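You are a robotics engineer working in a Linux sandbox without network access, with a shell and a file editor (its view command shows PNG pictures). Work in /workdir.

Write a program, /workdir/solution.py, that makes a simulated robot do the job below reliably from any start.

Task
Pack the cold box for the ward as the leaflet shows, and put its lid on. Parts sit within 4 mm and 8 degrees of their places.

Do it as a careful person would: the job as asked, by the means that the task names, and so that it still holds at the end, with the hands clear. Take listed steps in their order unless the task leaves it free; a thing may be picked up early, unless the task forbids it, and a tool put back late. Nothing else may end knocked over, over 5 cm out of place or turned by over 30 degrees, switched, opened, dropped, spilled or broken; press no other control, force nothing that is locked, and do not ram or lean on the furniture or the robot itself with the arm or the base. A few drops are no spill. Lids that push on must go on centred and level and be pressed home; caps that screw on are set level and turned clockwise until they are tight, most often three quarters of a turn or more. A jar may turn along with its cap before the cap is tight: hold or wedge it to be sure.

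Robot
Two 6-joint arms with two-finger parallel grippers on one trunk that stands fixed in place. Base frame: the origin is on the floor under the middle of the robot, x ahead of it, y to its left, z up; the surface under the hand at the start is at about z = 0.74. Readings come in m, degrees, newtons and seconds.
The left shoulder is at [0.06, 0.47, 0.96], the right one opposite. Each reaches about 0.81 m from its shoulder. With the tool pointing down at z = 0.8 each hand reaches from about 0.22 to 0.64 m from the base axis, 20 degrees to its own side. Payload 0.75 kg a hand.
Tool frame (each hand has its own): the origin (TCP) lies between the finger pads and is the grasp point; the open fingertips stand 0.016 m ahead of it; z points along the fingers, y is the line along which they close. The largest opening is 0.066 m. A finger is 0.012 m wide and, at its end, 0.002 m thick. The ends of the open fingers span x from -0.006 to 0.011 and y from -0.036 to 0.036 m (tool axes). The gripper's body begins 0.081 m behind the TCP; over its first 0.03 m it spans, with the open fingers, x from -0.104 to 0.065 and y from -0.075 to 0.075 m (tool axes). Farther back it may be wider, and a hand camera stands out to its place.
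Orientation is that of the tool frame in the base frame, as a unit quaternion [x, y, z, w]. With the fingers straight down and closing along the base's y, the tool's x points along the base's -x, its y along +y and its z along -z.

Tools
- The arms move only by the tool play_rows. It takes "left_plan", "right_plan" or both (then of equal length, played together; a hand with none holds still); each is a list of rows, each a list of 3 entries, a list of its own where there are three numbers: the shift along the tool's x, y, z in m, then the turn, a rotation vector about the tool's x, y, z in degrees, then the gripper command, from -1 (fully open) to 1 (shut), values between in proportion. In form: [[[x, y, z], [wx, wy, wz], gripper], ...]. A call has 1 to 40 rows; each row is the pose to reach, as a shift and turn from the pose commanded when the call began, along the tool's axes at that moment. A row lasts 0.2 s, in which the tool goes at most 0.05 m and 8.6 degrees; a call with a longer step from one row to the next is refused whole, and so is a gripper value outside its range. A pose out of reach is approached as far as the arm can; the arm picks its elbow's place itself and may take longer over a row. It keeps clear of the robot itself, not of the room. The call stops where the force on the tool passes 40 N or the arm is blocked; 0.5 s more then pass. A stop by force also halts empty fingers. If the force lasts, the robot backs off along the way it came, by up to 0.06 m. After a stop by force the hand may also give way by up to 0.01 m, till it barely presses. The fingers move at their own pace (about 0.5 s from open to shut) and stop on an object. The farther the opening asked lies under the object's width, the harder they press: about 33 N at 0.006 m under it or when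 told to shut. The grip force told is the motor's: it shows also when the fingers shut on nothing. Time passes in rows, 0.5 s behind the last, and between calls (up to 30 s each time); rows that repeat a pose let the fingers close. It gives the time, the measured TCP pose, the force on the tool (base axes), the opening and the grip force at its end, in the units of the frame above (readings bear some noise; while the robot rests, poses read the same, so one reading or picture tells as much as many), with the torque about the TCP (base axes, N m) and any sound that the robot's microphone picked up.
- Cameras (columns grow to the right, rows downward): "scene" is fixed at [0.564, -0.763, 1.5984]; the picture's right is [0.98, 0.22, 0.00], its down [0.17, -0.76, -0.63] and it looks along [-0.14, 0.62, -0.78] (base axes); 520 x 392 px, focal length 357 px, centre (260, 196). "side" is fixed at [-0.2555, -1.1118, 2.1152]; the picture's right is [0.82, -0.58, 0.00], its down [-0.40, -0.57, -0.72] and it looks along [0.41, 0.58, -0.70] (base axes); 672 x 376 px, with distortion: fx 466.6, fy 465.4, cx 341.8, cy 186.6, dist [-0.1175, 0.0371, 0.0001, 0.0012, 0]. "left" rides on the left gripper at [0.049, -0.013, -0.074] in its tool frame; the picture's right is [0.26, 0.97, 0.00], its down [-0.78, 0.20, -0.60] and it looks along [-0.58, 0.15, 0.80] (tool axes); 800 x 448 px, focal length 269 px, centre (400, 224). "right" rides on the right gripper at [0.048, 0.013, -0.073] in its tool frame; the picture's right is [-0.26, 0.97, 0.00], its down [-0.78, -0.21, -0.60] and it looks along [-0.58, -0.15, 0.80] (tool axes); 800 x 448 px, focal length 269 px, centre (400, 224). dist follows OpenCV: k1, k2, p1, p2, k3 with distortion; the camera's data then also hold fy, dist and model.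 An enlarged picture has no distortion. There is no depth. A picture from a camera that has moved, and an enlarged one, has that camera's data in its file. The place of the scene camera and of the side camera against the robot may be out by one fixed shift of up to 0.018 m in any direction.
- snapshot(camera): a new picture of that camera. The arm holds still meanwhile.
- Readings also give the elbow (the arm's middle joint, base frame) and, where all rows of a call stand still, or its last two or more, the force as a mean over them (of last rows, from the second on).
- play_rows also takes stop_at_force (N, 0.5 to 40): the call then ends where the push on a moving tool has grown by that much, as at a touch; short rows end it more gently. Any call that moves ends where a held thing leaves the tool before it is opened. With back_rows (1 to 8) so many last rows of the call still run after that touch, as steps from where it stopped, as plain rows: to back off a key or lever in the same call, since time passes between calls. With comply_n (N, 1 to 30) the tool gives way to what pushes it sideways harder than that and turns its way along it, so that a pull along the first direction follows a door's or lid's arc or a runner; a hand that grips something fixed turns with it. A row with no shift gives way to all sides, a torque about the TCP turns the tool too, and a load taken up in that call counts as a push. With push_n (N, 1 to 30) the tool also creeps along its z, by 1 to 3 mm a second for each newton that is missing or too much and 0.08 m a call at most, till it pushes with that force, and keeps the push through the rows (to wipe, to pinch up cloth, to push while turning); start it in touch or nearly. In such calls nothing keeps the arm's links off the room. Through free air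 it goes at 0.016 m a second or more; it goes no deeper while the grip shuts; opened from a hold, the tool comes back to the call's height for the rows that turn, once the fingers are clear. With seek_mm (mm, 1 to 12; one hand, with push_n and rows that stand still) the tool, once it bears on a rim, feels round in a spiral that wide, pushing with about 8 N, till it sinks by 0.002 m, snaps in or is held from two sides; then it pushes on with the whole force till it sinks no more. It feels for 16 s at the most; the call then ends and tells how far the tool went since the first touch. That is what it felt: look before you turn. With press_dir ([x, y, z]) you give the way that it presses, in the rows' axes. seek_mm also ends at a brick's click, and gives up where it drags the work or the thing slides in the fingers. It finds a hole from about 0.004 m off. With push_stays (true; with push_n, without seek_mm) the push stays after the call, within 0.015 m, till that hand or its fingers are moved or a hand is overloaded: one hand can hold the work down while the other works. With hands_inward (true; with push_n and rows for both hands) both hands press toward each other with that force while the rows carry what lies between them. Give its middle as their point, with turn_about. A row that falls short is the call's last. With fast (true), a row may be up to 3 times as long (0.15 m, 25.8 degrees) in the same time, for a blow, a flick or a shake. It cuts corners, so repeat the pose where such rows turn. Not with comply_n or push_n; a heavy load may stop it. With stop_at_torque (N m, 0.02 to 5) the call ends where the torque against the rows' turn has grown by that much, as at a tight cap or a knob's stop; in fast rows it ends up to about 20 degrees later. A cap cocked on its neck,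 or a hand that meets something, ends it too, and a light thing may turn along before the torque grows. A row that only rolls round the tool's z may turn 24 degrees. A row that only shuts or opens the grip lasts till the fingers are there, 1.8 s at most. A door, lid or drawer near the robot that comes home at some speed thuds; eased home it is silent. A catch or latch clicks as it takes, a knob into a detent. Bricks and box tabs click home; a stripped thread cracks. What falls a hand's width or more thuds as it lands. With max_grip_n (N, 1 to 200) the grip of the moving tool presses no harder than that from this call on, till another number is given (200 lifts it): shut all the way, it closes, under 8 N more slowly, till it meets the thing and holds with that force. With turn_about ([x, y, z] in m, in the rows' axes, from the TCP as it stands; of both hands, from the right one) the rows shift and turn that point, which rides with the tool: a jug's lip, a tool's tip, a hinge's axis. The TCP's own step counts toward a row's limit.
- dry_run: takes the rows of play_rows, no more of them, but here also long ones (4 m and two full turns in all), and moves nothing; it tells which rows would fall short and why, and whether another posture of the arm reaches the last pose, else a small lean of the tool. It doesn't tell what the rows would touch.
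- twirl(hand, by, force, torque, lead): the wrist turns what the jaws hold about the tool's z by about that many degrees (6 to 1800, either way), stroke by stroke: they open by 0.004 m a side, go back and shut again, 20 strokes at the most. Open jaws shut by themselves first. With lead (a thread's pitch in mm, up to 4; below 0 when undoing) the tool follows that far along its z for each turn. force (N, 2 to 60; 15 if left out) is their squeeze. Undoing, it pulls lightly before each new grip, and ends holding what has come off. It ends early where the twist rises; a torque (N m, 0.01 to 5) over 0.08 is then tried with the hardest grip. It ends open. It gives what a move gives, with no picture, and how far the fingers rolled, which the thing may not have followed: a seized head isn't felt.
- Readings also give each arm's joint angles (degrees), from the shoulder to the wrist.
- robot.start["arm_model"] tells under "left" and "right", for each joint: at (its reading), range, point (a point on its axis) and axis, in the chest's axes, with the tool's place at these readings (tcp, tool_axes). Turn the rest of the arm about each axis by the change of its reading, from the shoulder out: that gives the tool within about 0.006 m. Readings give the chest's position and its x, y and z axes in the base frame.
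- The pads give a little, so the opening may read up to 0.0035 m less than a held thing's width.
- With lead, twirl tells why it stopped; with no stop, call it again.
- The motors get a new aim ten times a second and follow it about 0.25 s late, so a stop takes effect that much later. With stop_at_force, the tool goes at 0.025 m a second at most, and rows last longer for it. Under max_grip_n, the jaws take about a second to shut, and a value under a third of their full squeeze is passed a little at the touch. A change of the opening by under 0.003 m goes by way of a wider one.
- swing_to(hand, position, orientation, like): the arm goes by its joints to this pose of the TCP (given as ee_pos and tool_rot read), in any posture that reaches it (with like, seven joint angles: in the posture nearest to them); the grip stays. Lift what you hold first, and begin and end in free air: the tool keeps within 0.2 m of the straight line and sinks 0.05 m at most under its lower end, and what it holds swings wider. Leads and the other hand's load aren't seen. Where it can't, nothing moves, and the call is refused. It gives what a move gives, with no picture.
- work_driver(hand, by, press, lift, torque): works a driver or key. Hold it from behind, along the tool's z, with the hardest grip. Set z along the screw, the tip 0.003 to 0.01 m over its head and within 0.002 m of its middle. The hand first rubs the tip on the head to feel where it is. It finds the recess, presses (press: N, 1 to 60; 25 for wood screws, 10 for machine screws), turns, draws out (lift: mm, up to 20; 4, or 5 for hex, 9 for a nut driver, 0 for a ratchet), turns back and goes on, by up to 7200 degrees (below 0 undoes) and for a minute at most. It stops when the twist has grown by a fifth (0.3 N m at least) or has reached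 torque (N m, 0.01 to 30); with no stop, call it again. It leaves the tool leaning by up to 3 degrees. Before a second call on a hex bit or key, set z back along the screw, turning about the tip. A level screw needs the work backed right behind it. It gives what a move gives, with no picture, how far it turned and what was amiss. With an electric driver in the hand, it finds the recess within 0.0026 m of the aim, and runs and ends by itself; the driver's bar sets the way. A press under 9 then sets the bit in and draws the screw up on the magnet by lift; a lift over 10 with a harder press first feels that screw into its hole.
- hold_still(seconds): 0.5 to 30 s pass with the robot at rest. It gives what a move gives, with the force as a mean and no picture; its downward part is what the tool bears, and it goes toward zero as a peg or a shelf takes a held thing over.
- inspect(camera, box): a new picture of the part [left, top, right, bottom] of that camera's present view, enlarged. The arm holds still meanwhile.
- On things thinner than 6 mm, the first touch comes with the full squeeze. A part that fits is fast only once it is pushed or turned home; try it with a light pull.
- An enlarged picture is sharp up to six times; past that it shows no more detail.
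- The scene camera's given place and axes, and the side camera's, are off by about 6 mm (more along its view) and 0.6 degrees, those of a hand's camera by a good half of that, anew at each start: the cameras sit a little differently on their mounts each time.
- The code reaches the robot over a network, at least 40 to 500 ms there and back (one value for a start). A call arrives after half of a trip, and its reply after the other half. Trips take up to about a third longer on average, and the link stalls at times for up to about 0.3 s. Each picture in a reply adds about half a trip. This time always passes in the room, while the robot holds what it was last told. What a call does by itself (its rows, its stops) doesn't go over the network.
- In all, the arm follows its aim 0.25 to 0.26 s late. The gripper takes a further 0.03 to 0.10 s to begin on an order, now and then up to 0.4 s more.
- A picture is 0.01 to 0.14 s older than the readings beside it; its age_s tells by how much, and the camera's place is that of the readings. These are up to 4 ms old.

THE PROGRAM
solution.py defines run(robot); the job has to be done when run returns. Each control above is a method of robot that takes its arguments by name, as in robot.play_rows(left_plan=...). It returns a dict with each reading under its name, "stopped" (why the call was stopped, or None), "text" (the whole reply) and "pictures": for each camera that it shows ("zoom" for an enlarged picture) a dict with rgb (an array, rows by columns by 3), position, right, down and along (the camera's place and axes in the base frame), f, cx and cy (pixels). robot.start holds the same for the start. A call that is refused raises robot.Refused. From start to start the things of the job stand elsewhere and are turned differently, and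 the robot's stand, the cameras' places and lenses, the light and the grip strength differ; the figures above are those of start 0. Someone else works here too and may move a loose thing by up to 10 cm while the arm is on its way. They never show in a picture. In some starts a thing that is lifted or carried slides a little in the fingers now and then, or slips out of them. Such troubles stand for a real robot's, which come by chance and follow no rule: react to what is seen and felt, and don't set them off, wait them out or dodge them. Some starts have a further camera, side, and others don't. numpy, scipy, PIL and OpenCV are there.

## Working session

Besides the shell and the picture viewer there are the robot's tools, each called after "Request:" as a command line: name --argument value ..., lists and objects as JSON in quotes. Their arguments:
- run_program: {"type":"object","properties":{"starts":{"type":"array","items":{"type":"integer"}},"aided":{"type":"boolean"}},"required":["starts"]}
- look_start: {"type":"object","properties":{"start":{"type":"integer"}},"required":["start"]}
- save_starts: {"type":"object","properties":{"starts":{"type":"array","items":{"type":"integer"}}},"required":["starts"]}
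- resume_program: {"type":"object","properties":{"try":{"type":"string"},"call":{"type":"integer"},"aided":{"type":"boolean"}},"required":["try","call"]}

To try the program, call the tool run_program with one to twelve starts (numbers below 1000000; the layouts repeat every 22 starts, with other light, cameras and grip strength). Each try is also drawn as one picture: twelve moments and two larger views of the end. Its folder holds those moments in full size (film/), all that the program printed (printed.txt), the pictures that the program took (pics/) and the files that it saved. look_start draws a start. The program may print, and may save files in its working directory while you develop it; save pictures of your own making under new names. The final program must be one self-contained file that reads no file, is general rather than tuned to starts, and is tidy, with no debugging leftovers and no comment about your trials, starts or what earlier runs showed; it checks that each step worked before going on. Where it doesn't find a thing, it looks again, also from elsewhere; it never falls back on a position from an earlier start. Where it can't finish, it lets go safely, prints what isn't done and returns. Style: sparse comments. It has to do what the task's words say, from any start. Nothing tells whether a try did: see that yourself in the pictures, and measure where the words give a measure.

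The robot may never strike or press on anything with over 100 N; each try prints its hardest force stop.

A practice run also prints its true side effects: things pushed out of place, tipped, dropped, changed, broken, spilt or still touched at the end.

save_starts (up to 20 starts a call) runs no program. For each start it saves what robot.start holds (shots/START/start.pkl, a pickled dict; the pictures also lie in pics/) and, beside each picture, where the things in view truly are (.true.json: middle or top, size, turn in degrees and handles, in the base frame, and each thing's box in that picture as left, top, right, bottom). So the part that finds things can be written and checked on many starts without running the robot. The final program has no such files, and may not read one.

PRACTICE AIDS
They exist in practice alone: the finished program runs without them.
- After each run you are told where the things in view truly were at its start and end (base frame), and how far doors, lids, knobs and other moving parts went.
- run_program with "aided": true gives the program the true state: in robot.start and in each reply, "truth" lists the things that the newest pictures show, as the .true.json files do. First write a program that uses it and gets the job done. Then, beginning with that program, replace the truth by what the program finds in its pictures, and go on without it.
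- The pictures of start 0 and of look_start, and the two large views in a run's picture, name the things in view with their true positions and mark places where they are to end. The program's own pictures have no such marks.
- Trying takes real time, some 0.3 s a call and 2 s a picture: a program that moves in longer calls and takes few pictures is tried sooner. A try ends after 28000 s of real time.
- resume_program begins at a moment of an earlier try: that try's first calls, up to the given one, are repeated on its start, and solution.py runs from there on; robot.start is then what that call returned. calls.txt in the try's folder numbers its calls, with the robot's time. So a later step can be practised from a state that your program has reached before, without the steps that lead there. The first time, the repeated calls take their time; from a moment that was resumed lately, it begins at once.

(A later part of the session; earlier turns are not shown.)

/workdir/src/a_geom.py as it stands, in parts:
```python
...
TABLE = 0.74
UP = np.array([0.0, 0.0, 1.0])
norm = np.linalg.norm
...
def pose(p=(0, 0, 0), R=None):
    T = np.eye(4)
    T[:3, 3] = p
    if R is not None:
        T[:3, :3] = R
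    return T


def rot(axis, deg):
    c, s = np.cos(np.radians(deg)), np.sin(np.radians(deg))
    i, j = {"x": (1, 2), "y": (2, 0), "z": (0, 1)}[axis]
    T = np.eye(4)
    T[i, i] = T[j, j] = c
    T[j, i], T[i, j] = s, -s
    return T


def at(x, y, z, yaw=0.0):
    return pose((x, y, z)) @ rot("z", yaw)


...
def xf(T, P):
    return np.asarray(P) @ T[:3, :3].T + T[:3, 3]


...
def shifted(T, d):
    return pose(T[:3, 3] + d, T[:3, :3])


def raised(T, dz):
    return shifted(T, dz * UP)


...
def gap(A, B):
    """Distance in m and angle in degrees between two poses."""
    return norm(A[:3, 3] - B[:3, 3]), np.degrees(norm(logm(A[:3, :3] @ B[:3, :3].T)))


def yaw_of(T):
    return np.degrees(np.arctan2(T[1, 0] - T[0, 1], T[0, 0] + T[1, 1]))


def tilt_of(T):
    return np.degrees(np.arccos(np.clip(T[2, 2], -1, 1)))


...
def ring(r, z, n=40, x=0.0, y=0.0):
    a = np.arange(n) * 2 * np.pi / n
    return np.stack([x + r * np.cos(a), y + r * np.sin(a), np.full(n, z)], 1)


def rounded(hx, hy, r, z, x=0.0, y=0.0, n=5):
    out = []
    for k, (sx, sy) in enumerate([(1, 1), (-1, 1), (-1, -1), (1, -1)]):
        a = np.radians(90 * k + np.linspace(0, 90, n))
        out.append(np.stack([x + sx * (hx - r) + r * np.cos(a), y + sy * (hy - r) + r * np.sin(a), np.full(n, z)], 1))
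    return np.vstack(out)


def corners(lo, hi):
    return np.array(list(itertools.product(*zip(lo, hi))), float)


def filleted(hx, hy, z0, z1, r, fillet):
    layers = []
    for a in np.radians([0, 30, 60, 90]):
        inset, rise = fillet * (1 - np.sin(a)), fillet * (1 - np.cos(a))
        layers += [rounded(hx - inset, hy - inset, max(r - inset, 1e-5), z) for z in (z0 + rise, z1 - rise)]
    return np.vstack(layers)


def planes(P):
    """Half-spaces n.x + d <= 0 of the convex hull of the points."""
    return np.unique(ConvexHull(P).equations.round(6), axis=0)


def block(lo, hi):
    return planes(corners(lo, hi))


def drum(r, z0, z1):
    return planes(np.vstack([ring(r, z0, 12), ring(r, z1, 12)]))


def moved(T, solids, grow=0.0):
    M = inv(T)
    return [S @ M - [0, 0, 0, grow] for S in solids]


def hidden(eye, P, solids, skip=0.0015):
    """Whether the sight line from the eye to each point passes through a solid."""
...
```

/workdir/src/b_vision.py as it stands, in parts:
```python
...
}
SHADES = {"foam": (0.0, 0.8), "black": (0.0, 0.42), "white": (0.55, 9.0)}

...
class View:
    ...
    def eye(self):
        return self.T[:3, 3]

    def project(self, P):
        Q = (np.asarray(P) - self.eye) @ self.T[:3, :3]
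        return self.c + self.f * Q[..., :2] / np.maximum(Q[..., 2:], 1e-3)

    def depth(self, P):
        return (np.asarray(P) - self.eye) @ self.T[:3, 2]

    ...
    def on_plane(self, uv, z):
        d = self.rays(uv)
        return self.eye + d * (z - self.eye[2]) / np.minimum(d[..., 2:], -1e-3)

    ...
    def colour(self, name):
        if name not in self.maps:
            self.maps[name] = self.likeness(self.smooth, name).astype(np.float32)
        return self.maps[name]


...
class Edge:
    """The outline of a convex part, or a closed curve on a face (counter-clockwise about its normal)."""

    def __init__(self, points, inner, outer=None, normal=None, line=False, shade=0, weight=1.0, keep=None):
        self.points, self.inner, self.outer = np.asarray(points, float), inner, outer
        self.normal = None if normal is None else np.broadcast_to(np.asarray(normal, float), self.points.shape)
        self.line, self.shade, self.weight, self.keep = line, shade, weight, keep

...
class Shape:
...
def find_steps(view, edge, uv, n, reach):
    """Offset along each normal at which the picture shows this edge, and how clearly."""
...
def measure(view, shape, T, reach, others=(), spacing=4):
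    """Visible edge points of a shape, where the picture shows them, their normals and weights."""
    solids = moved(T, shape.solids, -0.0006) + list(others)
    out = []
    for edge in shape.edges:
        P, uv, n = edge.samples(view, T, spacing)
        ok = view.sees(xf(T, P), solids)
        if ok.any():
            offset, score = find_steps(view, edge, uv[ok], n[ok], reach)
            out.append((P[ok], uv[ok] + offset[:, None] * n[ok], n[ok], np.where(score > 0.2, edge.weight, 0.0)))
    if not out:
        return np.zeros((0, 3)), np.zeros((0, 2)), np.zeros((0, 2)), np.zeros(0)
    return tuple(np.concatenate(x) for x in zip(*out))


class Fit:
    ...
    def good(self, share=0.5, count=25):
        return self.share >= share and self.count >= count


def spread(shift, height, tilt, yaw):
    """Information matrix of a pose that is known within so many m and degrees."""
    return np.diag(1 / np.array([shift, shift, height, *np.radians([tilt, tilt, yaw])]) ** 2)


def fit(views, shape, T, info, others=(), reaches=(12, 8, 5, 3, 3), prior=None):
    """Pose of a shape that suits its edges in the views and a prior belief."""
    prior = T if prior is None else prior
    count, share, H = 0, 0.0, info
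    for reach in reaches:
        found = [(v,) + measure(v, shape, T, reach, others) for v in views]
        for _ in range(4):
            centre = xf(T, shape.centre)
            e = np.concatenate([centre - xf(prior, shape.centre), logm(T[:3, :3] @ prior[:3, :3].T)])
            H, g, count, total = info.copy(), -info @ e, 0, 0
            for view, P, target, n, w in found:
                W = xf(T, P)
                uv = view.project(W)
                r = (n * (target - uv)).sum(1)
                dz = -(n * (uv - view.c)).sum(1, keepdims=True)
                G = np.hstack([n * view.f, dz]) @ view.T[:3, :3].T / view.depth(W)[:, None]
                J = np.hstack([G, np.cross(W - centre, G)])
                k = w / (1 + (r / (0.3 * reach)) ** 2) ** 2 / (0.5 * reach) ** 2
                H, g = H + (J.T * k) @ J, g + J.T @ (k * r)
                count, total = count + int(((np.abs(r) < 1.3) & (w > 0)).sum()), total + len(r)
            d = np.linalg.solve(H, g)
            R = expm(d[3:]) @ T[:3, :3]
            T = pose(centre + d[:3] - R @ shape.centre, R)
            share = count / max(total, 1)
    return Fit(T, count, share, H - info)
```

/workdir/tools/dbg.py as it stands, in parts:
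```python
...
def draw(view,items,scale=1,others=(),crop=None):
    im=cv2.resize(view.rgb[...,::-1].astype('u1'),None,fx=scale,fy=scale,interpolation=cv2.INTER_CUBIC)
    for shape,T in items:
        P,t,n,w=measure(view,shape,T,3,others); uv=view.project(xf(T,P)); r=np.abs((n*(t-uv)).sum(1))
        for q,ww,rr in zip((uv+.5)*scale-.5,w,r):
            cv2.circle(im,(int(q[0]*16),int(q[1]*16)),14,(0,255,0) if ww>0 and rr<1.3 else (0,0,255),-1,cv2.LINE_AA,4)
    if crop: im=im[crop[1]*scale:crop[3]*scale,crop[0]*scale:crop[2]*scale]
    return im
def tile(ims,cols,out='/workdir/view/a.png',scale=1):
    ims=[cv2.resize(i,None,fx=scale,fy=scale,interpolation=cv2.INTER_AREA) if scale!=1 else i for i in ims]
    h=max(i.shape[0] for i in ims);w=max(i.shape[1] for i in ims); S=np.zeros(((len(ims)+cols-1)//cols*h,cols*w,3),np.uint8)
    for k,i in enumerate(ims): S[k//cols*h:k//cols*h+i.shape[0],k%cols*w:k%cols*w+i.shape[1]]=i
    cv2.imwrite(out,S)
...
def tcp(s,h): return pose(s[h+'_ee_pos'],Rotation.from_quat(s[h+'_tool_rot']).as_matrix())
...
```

View /workdir/view/a.png

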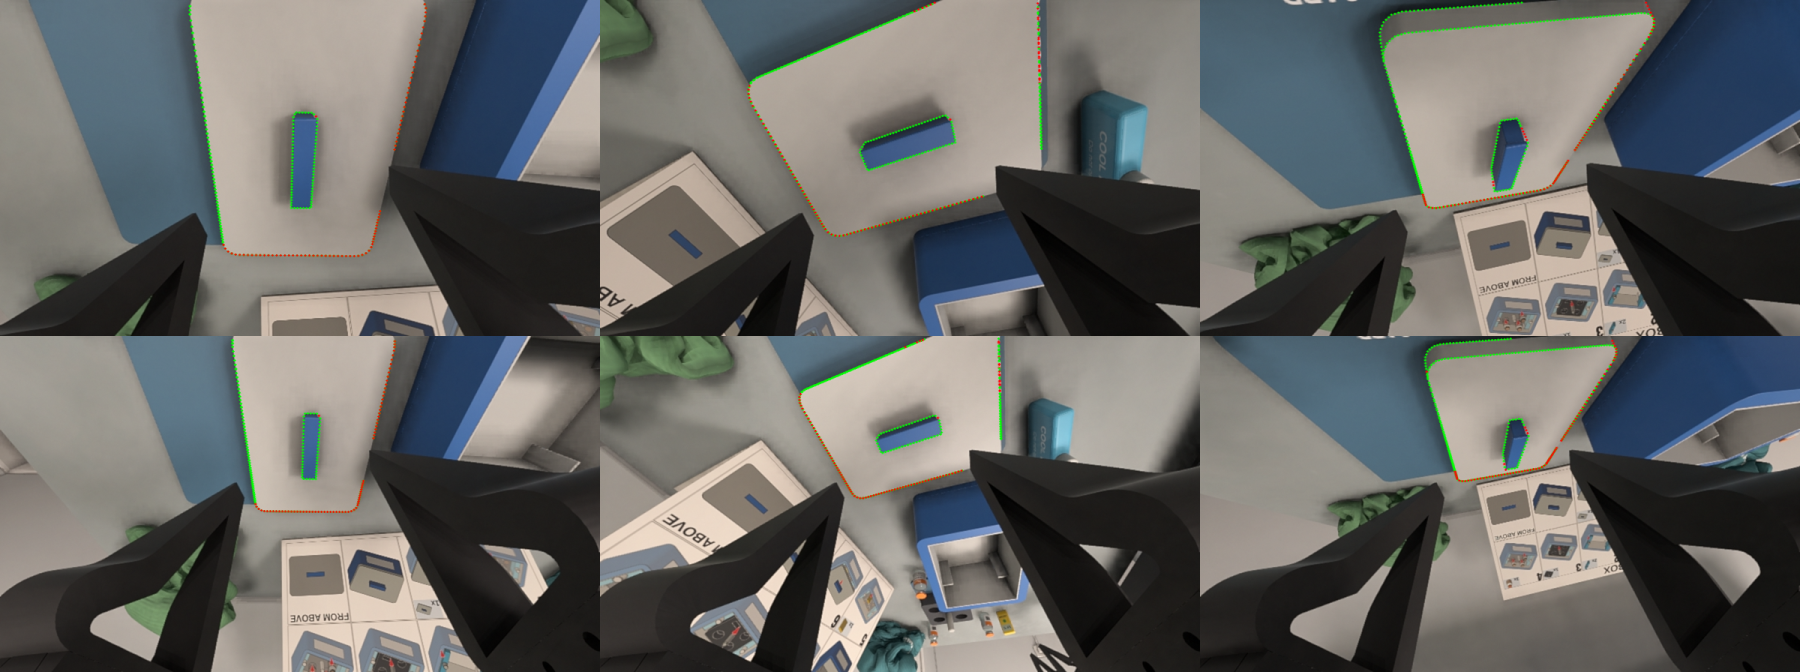

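```bash
cd /workdir; python3 - <<'EOF'
import re
s=open('src/a_geom.py').read()
s=s.replace('''def rot(axis, deg):
    c, s = np.cos(np.radians(deg)), np.sin(np.radians(deg))
    i, j = {"x": (1, 2), "y": (2, 0), "z": (0, 1)}[axis]
    T = np.eye(4)
    T[i, i] = T[j, j] = c
    T[j, i], T[i, j] = s, -s
    return T
''','''def rot(axis, deg):
    c, s = np.cos(np.radians(deg)), np.sin(np.radians(deg))
    i, j = {"x": (1, 2), "y": (2, 0), "z": (0, 1)}[axis]
    T = np.zeros(np.shape(deg) + (4, 4)) + np.eye(4)
    T[..., i, i] = T[..., j, j] = c
    T[..., j, i], T[..., i, j] = s, -s
    return T
''')
s=s.replace('''    return np.asarray(P) @ T[:3, :3].T + T[:3, 3]
''','''    if T.ndim > 2:
        return np.asarray(P) @ T[..., :3, :3].swapaxes(-1, -2) + T[..., None, :3, 3]
    return np.asarray(P) @ T[:3, :3].T + T[:3, 3]
''')
s=s.replace('''    return pose(T[:3, 3] + d, T[:3, :3])


def raised(T, dz):
    return shifted(T, dz * UP)
''','''    T = T.copy()
    T[..., :3, 3] += d
    return T


def raised(T, dz):
    return shifted(T, np.multiply.outer(dz, UP))


def backed(T, d):
    return shifted(T, -d * T[..., :3, 2])
''')
s=s.replace('''    return np.degrees(np.arccos(np.clip(T[2, 2], -1, 1)))
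''','''    return np.degrees(np.arccos(np.clip(T[..., 2, 2], -1, 1)))
''')
s=s.replace('''def block(lo, hi):
    return planes(corners(lo, hi))


def drum(r, z0, z1):
    return planes(np.vstack([ring(r, z0, 12), ring(r, z1, 12)]))
''','''def prism(hx, hy, z0, z1, r=0.0, x=0.0, y=0.0, n=5):
    return np.vstack([rounded(hx, hy, max(r, 1e-5), z, x, y, n) for z in (z0, z1)])


def drum(r, z0, z1):
    return np.vstack([ring(r, z0), ring(r, z1)])


def lattice(C, counts):
    """Points on the faces of a solid with eight corners."""
    t = np.stack(np.meshgrid(*[np.linspace(0, 1, n) for n in counts], indexing="ij"), -1).reshape(-1, 3)
    t = t[((t == 0) | (t == 1)).any(1)]
    return np.where(corners((0, 0, 0), (1, 1, 1)) > 0, t[:, None], 1 - t[:, None]).prod(2) @ C


def distance(P, slabs):
    """Signed distance from points to upright slabs (hx, hy, z0, z1, corner radius, x, y)."""
    hx, hy, z0, z1, r, x, y = slabs.T
    dx, dy = np.abs(P[:, :1] - x) - hx + r, np.abs(P[:, 1:2] - y) - hy + r
    dz = np.maximum(z0 - P[:, 2:], P[:, 2:] - z1)
    flat = np.hypot(np.maximum(dx, 0), np.maximum(dy, 0)) + np.minimum(np.maximum(dx, dy), 0) - r
    return (np.hypot(np.maximum(flat, 0), np.maximum(dz, 0)) + np.minimum(np.maximum(flat, dz), 0)).min(1)
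''')
open('src/a_geom.py','w').write(s)
s=open('src/b_vision.py').read()
s=s.replace('''line=False, shade=0, weight=1.0, keep=None):''','''line=False, shade=0, extra=False, keep=None):''')
s=s.replace('''self.line, self.shade, self.weight, self.keep = line, shade, weight, keep''','''self.line, self.shade, self.extra, self.keep = line, shade, extra, keep''')
s=s.replace('''            offset, score = find_steps(view, edge, uv[ok], n[ok], reach)
            out.append((P[ok], uv[ok] + offset[:, None] * n[ok], n[ok], np.where(score > 0.2, edge.weight, 0.0)))
''','''            P, uv, n = P[ok], uv[ok], n[ok]
            offset, score = find_steps(view, edge, uv, n, reach)
            ok = (score > 0.2) | (not edge.extra)
            out.append((P[ok], (uv + offset[:, None] * n)[ok], n[ok], 1.0 * (score[ok] > 0.2)))
''')
s=s.replace('''def fit(views, shape, T, info, others=(), reaches=(12, 8, 5, 3, 3), prior=None):
    """Pose of a shape that suits its edges in the views and a prior belief."""
    prior = T if prior is None else prior
    count, share, H = 0, 0.0, info
    for reach in reaches:
''','''def fit(views, shape, T, info, others=(), doubt=0.008, prior=None):
    """Pose of a shape that suits its edges in the views and a prior belief; T may be off by doubt."""
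    prior = T if prior is None else prior
    count, share, H = 0, 0.0, info
    widest = max(doubt * v.f / max(v.depth(xf(T, shape.centre)), 0.05) for v in views)
    for reach in [r for r in (40, 27, 18, 12, 8) if r < 1.25 * widest] + [5, 3, 3]:
''')
open('src/b_vision.py','w').write(s)
EOF
cat > src/c_parts.py <<'EOF'


# ---------------------------------------------------------------- the hand and the parts

DOWN = rot("y", 180)
PAD_X = 0.003
TIPS = corners((-0.002, 0, 0.015), (0.009, 0, 0.015))[[0, -1]]
BODY = [corners((-0.033, -0.077, -0.102), (0.033, 0.077, -0.074)),
        corners((0.03, -0.036, -0.115), (0.067, 0.036, -0.066)),
        corners((-0.104, -0.026, -0.138), (-0.033, 0.026, -0.092)),
        corners((-0.036, -0.036, -0.24), (0.036, 0.036, -0.1))]
BODY_POINTS = np.vstack([lattice(C, n) for C, n in zip(BODY, [(4, 9, 2), (3, 4, 3), (4, 3, 3), (3, 3, 5)])])
WEDGE = np.array([p for x0, x1 in ((-0.021, -0.001), (0.018, 0.0086)) for y0, y1 in ((0.003, -0.0008), (0.0235, 0.0006))
                  for p in ((x0, y0, -0.037), (x1, y1, 0.0145))])
KNUCKLE = corners((-0.027, 0.003, -0.078), (0.022, 0.0265, -0.036))
LUMP = np.array([(0.018 + x, y, z - 0.049) for x, z, _ in ring(0.0115, 0, 8) for y in (0.004, 0.0265)])
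FINGER_POINTS = np.vstack([lattice(WEDGE, (4, 2, 9)), lattice(KNUCKLE, (4, 3, 3)), LUMP])


def both_fingers(P, opening):
    return [(P + [0, opening / 2, 0]) * [1, side, 1] for side in (1, -1)]


def finger_solids(opening):
    return [planes(P) for C in (WEDGE, KNUCKLE, LUMP) for P in both_fingers(C, opening)]


def hand_points(opening):
    return np.vstack(both_fingers(FINGER_POINTS, opening) + [BODY_POINTS])


def fingertips(opening):
    edges = [Edge(P, "black", keep=lambda P: P[:, 2] > -0.012) for P in both_fingers(np.array(
        [(x, y, 0.014) for x in (-0.00095, 0.0086) for y in (-0.00075, 0.00045)]
        + [(-0.0124, 0.0022, -0.02), (0.0141, 0.0022, -0.02), (-0.015, 0.0161, -0.02), (0.0151, 0.0161, -0.02)]), opening)]
    return Shape(edges, [], (0, 0, 0))


class Kind(Shape):
    """A part's looks and bulk, and how it is held. Its frame has the origin in the middle of its foot."""

    def __init__(self, name, count, edges, slabs, marker, paint, turns, spots, lowest, pitches, lying=None):
        self.slabs = np.array([s + (0.0,) * (7 - len(s)) for s in slabs])
        outlines = [prism(*s, n=3) for s in self.slabs]
        self.points = np.unique(np.vstack(outlines).round(4), axis=0)
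        self.height, self.radius = self.points[:, 2].max(), norm(self.points[:, :2], axis=1).max()
        super().__init__(edges, [planes(P) for P in outlines], (0, 0, 0.7 * self.height))
        self.name, self.count, self.marker, self.paint, self.turns = name, count, marker, paint, turns
        self.rests = [np.eye(4)] + ([] if lying is None else [lying @ pose((0, 0, -self.height / 2))])
        self.widths = np.array([width for _, width in spots])
        self.pitches = np.asarray(pitches, float)
        G = np.array([T for T, _ in spots])[:, None] @ DOWN @ rot("y", -self.pitches) @ pose((-PAD_X, 0, -0.005))
        self.grasps = raised(G, np.maximum(lowest - xf(G, TIPS)[..., 2].min(-1), 0))
        self.usable = np.array([[distance(xf(g, hand_points(w + 0.012)), self.slabs).min() > 0.001 for g in row]
                                for row, w in zip(self.grasps, self.widths)])


def around(z, width, step):
    return [(at(0, 0, z, a), width) for a in range(0, 360, step)]


def outward(n=40):
    return ring(1.0, 0.0, n)


TILTS, ALL_TILTS = np.arange(-52.5, 53, 7.5), np.arange(-135, 136, 7.5)
RIM, FLOOR, RIBS, FOAM, SOCKET, PLUG = 0.1, 0.014, 0.068, 0.0298, 0.025, 0.008
HOLES, SLOT = [(0.03, 0.03), (-0.03, 0.03), (-0.03, -0.03)], (0.03, -0.03)
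SHELL = prism(0.106, 0.076, 0, RIM, 0.014)
PACK_BODY = filleted(0.0099, 0.057, 0, 0.0566, 0.005, 0.0049)
LOGGER_BODY = filleted(0.015, 0.006, 0, 0.06, 0.0029, 0.0022)
FOAM_BODY = prism(0.0625, 0.0585, 0, FOAM, 0.0078)
POST = np.vstack([drum(0.0079, FOAM, 0.0705), ring(0.0064, 0.072)])
PACK_CAP = np.vstack([drum(0.0084, 0.0566, 0.073), ring(0.0074, 0.074)])
VIAL_CAP = np.vstack([drum(0.011, 0.055, 0.0573), ring(0.0103, 0.058)])
HANDLE = np.vstack([prism(0.0358, 0.0083, 0.0435, 0.0455), prism(0.0353, 0.0078, 0.045, 0.046),
                    prism(0.0342, 0.0065, 0.0222, 0.04)])

BOX = Kind(
    "cold box", 1,
    [Edge(SHELL, "blue"), Edge(rounded(0.0921, 0.0622, 0.0002, RIM)[::-1], "blue", "grey", UP)],
    [(0.008, 0.062, 0, RIM, 0, x, 0) for x in (-0.098, 0.098)] + [(0.092, 0.008, 0, RIM, 0, 0, y) for y in (-0.068, 0.068)]
    + [(0.008, 0.008, 0, RIM, 0.008, x, y) for x in (-0.096, 0.096) for y in (-0.066, 0.066)] + [(0.09, 0.06, 0, FLOOR)],
    "blue", [(SHELL, 1), (rounded(0.092, 0.062, 0.001, RIM), 0)], 2,
    [(at(x, y, 0.086, a), 0.016) for x in (-0.04, 0, 0.04) for y in (-0.068, 0.068) for a in (0, 180)]
    + [(at(x, 0, 0.086, a), 0.016) for x in (-0.098, 0.098) for a in (90, 270)], 0.076, np.arange(-30, 31, 7.5))
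PACK = Kind(
    "cool pack", 2,
    [Edge(PACK_BODY, "cyan"), Edge(PACK_CAP, "white", "cyan", extra=True)],
    [(0.0099, 0.057, 0, 0.0566, 0.005), (0.0084, 0.0084, 0.0566, 0.074, 0.0084)],
    "cyan", [(PACK_BODY, 1), (PACK_CAP, 0)], 2, around(0.066, 0.0168, 15), 0.0585, np.arange(-90, 91, 7.5),
    pose((0, 0, 0.01)) @ rot("y", 90))
INSERT = Kind(
    "vial insert", 1,
    [Edge(FOAM_BODY, "foam"), Edge(POST, "white", "foam"), Edge(rounded(0.01924, 0.0086, 0.0024, 0.03, *SLOT), "yellow", None, UP, line=True)]
    + [Edge(ring(0.016, FOAM, 40, *xy), "foam", "foam", UP, shade=-1) for xy in HOLES],
    [(0.0625, 0.0585, 0, FOAM, 0.0078), (0.0079, 0.0079, FOAM, 0.072, 0.0079)],
    "dark", [(FOAM_BODY, 1), (POST, 0), (rounded(0.02, 0.012, 0.002, FOAM, 0.03, -0.034), 0)], 1,
    around(0.057, 0.0158, 15), 0.04, TILTS)
VIAL = Kind(
    "vial", 3,
    [Edge(VIAL_CAP, "orange"), Edge(ring(0.0151, 0.0262), "orange", "grey", outward(), extra=True),
     Edge(ring(0.0151, 0.0363)[::-1], "orange", "grey", outward()[::-1], extra=True)],
    [(0.015, 0.015, 0, 0.042, 0.015), (0.0103, 0.0103, 0.042, 0.058, 0.0103)],
    "orange", [(drum(0.015, 0.026, 0.036), 1), (drum(0.015, 0.036, 0.042), 0), (VIAL_CAP, 1)], 24,
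    around(0.036, 0.03, 15), SOCKET + 0.003, ALL_TILTS, pose((0, 0, 0.015)) @ rot("y", 90))
LOGGER = Kind(
    "logger", 1, [Edge(LOGGER_BODY, "yellow")], [(0.015, 0.006, 0, 0.06, 0.0029)], "yellow", [(LOGGER_BODY, 1)], 2,
    [(at(0, 0, 0.046, a), 0.03 if a % 180 else 0.012) for a in range(0, 360, 90)], SOCKET + 0.008, ALL_TILTS,
    pose((0, 0, 0.006)) @ rot("x", -90))
LID = Kind(
    "lid", 1,
    [Edge(rounded(0.106, 0.076, 0.014, 0.0222), "white", None, UP, shade=1), Edge(HANDLE, "blue"),
     Edge(prism(0.106, 0.076, 0.0085, 0.0222, 0.014), "grey", "board|blue", extra=True)],
    [(0.106, 0.076, PLUG, 0.0222, 0.014), (0.0342, 0.0065, 0.0222, 0.046), (0.088, 0.058, 0, PLUG)],
    "blue", [(HANDLE, 1)], 2, around(0.035, 0.014, 180), 0.026, np.arange(-37.5, 38, 7.5))
KINDS = [BOX, LID, INSERT, PACK, VIAL, LOGGER]


class Part:
    def __init__(self, kind, T):
        self.kind, self.T = kind, T
        self.seat = None

    @property
    def centre(self):
        return xf(self.T, (0, 0, self.kind.height / 2))

    def solids(self, grow=0.0):
        return moved(self.T, self.kind.solids, grow)


# ---------------------------------------------------------------- finding parts

def in_work_area(P):
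    return (P[..., 0] > 0.2) & (P[..., 0] < 0.8) & (np.abs(P[..., 1]) < 0.8)


def open_pixels(view, z, others):
    """Where the picture shows the work area at this height with nothing known in front of it."""
    w, h = view.size // 5
    uv = (np.stack(np.meshgrid(np.arange(w), np.arange(h)), -1).reshape(-1, 2) + 0.5) * view.size / (w, h) - 0.5
    P = view.on_plane(uv, z)
    ok = in_work_area(P)
    ok[ok] = ~hidden(view.eye, P[ok], view.blockers + list(others))
    return cv2.resize(ok.reshape(h, w).astype(np.float32), tuple(view.size), interpolation=cv2.INTER_LINEAR) > 0.9


def match(view, kind, signed, poses):
    """Slides each pose till its painted silhouette covers the kind's colour; gives (score, pose), best first."""
    uv = np.vstack([view.project(xf(T, P)) for T in poses[::2] for P, _ in kind.paint])
    middle, half = (uv.min(0) + uv.max(0)) / 2, min(np.ptp(uv, axis=0).max() / 2, 500)
    k = min(1.0, 20 / half)
    n, slide = int(2 * half * k) + 10, int(0.7 * half * k) + 2
    origin = middle * k - n / 2
    small = cv2.resize(signed, None, fx=k, fy=k, interpolation=cv2.INTER_AREA)
    shift = np.c_[np.eye(2), slide - origin - (k - 1) / 2]
    window = cv2.warpAffine(small, shift, (n + 2 * slide,) * 2)
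    out = []
    for T in poses:
        paint = np.zeros((n, n), np.uint8)
        for P, value in kind.paint:
            outline = np.clip(view.project(xf(T, P)) * k - origin, -500, 500)
            cv2.fillConvexPoly(paint, cv2.convexHull((outline * 16).astype(np.int32)), value, shift=4)
        template = 2.0 * paint.astype(np.float32) - cv2.dilate(paint, np.ones((7, 7)))
        scores = cv2.matchTemplate(window, template, cv2.TM_CCORR) / max(np.abs(template).sum(), 1)
        _, score, _, place = cv2.minMaxLoc(scores)
        c = xf(T, kind.centre)
        out.append((score, shifted(T, view.on_plane(view.project(c) + (np.array(place) - slide) / k, c[2]) - c)))
    return sorted(out, key=lambda x: -x[0])


def spot(view, kind, others=(), level=TABLE + 0.003, tilt=2.5):
    """Fits of the parts of one kind that a picture shows, apart from the solids known."""
    z = level + kind.height / 2
    signed = (2 * view.colour(kind.marker) - 1) * open_pixels(view, z - 0.01, others)
    mask = cv2.morphologyEx((signed > 0).astype(np.uint8), cv2.MORPH_CLOSE, np.ones((3, 3)))
    _, _, stats, centres = cv2.connectedComponentsWithStats(mask)
    size = np.prod(np.sort(np.ptp(kind.paint[0][0], axis=0))[1:])
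    info, found = spread(0.02, 0.002 * tilt, tilt, 10), []
    for i in 1 + np.argsort(-stats[1:, 4])[:10]:
        p = view.on_plane(centres[i], z)
        area = stats[i, 4] * (view.depth(p) / view.f) ** 2 / size
        if stats[i, 4] < 25 or not 0.1 < area < 6 or any(norm(xf(F.T, kind.centre) - p) < kind.radius + 0.02 for F in found):
            continue
        for _ in range(3 if kind is BOX else 1):
            poses = [at(p[0], p[1], level, yaw) @ rest for rest in kind.rests
                     for yaw in range(0, 360 // (kind.turns if rest is kind.rests[0] else 1), 15)]
            guesses = match(view, kind, signed, poses)
            p = guesses[0][1][:3, 3]
        tried, fits = [], []
        for score, T in guesses:
            if score > max(0.25, guesses[0][0] - 0.2) and len(tried) < 4 and all(gap(T, U)[1] > 40 for U in tried):
                tried.append(T)
                fits.append(fit([view], kind, T, info, others, 0.003 + 0.15 * kind.radius))
        fits = [F for F in fits if F.good(0.6, 12 + 600 * kind.radius)]
        if fits:
            found.append(max(fits, key=lambda F: F.count * F.share ** 2))
    return found
EOF
sed -i 's/SHADES = {"foam": (0.0, 0.8), /SHADES = {"foam": (0.0, 0.8), "dark": (0.0, 0.55), /' src/b_vision.py
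cat > tools/t10.py <<'EOF'
import time;t=time.time()
exec(open('/workdir/tools/dbg.py').read())
print(time.time()-t,[(k.name,k.usable.mean().round(2)) for k in KINDS], len(hand_points(.03)))
names={'cold box':BOX,'cool pack':PACK,'insulin vial':VIAL,'temperature logger':LOGGER,'vial insert':INSERT,'cold box lid':LID}
def V(p,s,h): return View(p,blockers=moved(tcp(s,h),finger_solids(s[h+'_grip_width']),.002) if h!='scene' else [])
ims=[]
for s in map(int,sys.argv[1:]):
    st=pickle.load(open(f'shots/{s}/start.pkl','rb'))
    for h in('left','right'):
        v=V(st['pictures'][h],st,h); tr=json.load(open(glob.glob(f'shots/{s}/pics/*_{h}.true.json')[0])); tr=tr if isinstance(tr,list) else tr['things']
        parts=[];t=time.time()
        for k in KINDS:
            for F in spot(v,k,[S for p in parts for S in p.solids()],tilt=5):
                parts.append(Part(k,F.T)); c=parts[-1].centre
                d=min([(norm(c-x['centre']),x['yaw'],x['tilt']) for x in tr if names.get(x['name']) is k]+[(9,0,0)])
                print(s,h,k.name,F.count,round(F.share,2),'off %.0f mm'%(d[0]*1e3),'yaw %.0f/%.0f tilt %.0f/%.0f'%(yaw_of(F.T),d[1],tilt_of(F.T),d[2]))
        print('   %.1f s'%(time.time()-t)); ims.append(draw(v,[(p.kind,p.T) for p in parts]))
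tile(ims,3,scale=.75)
EOF
python3 tools/t10.py 0 4 5 7 12 16
```

```text
0.5085756778717041 [('cold box', np.float64(1.0)), ('lid', np.float64(1.0)), ('vial insert', np.float64(1.0)), ('cool pack', np.float64(0.8)), ('vial', np.float64(1.0)), ('logger', np.float64(1.0))] 426
0 left cold box 155 0.99 off 12 mm yaw 179/-177 tilt 1/0
   0.5 s
0 right cold box 205 1.0 off 30 mm yaw 4/-177 tilt 6/0
0 right lid 136 0.89 off 41 mm yaw 1/0 tilt 6/0
0 right vial 35 1.0 off 35 mm yaw 0/93 tilt 3/0
   0.4 s
4 left vial 27 1.0 off 29 mm yaw 0/-125 tilt 1/0
4 left logger 28 1.0 off 20 mm yaw -11/-16 tilt 1/0
   0.5 s
4 right lid 208 1.0 off 14 mm yaw -11/171 tilt 4/0
   0.3 s
5 left cold box 169 0.99 off 21 mm yaw 88/-95 tilt 4/0
   0.3 s
5 right lid 163 1.0 off 20 mm yaw -3/0 tilt 1/0
   0.2 s
   0.3 s
7 right lid 129 0.98 off 10 mm yaw 5/-177 tilt 1/0
   0.4 s
12 left lid 111 0.83 off 9 mm yaw 177/179 tilt 1/0
12 left vial insert 104 0.9 off 11 mm yaw 73/75 tilt 1/0
   0.4 s
12 right lid 166 0.95 off 13 mm yaw -3/179 tilt 2/0
12 right logger 34 0.92 off 14 mm yaw 18/-168 tilt 1/0
   0.4 s
16 left vial 25 1.0 off 12 mm yaw 0/30 tilt 1/0
   0.3 s
16 right lid 151 0.99 off 34 mm yaw 3/0 tilt 3/0
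   0.2 s
```

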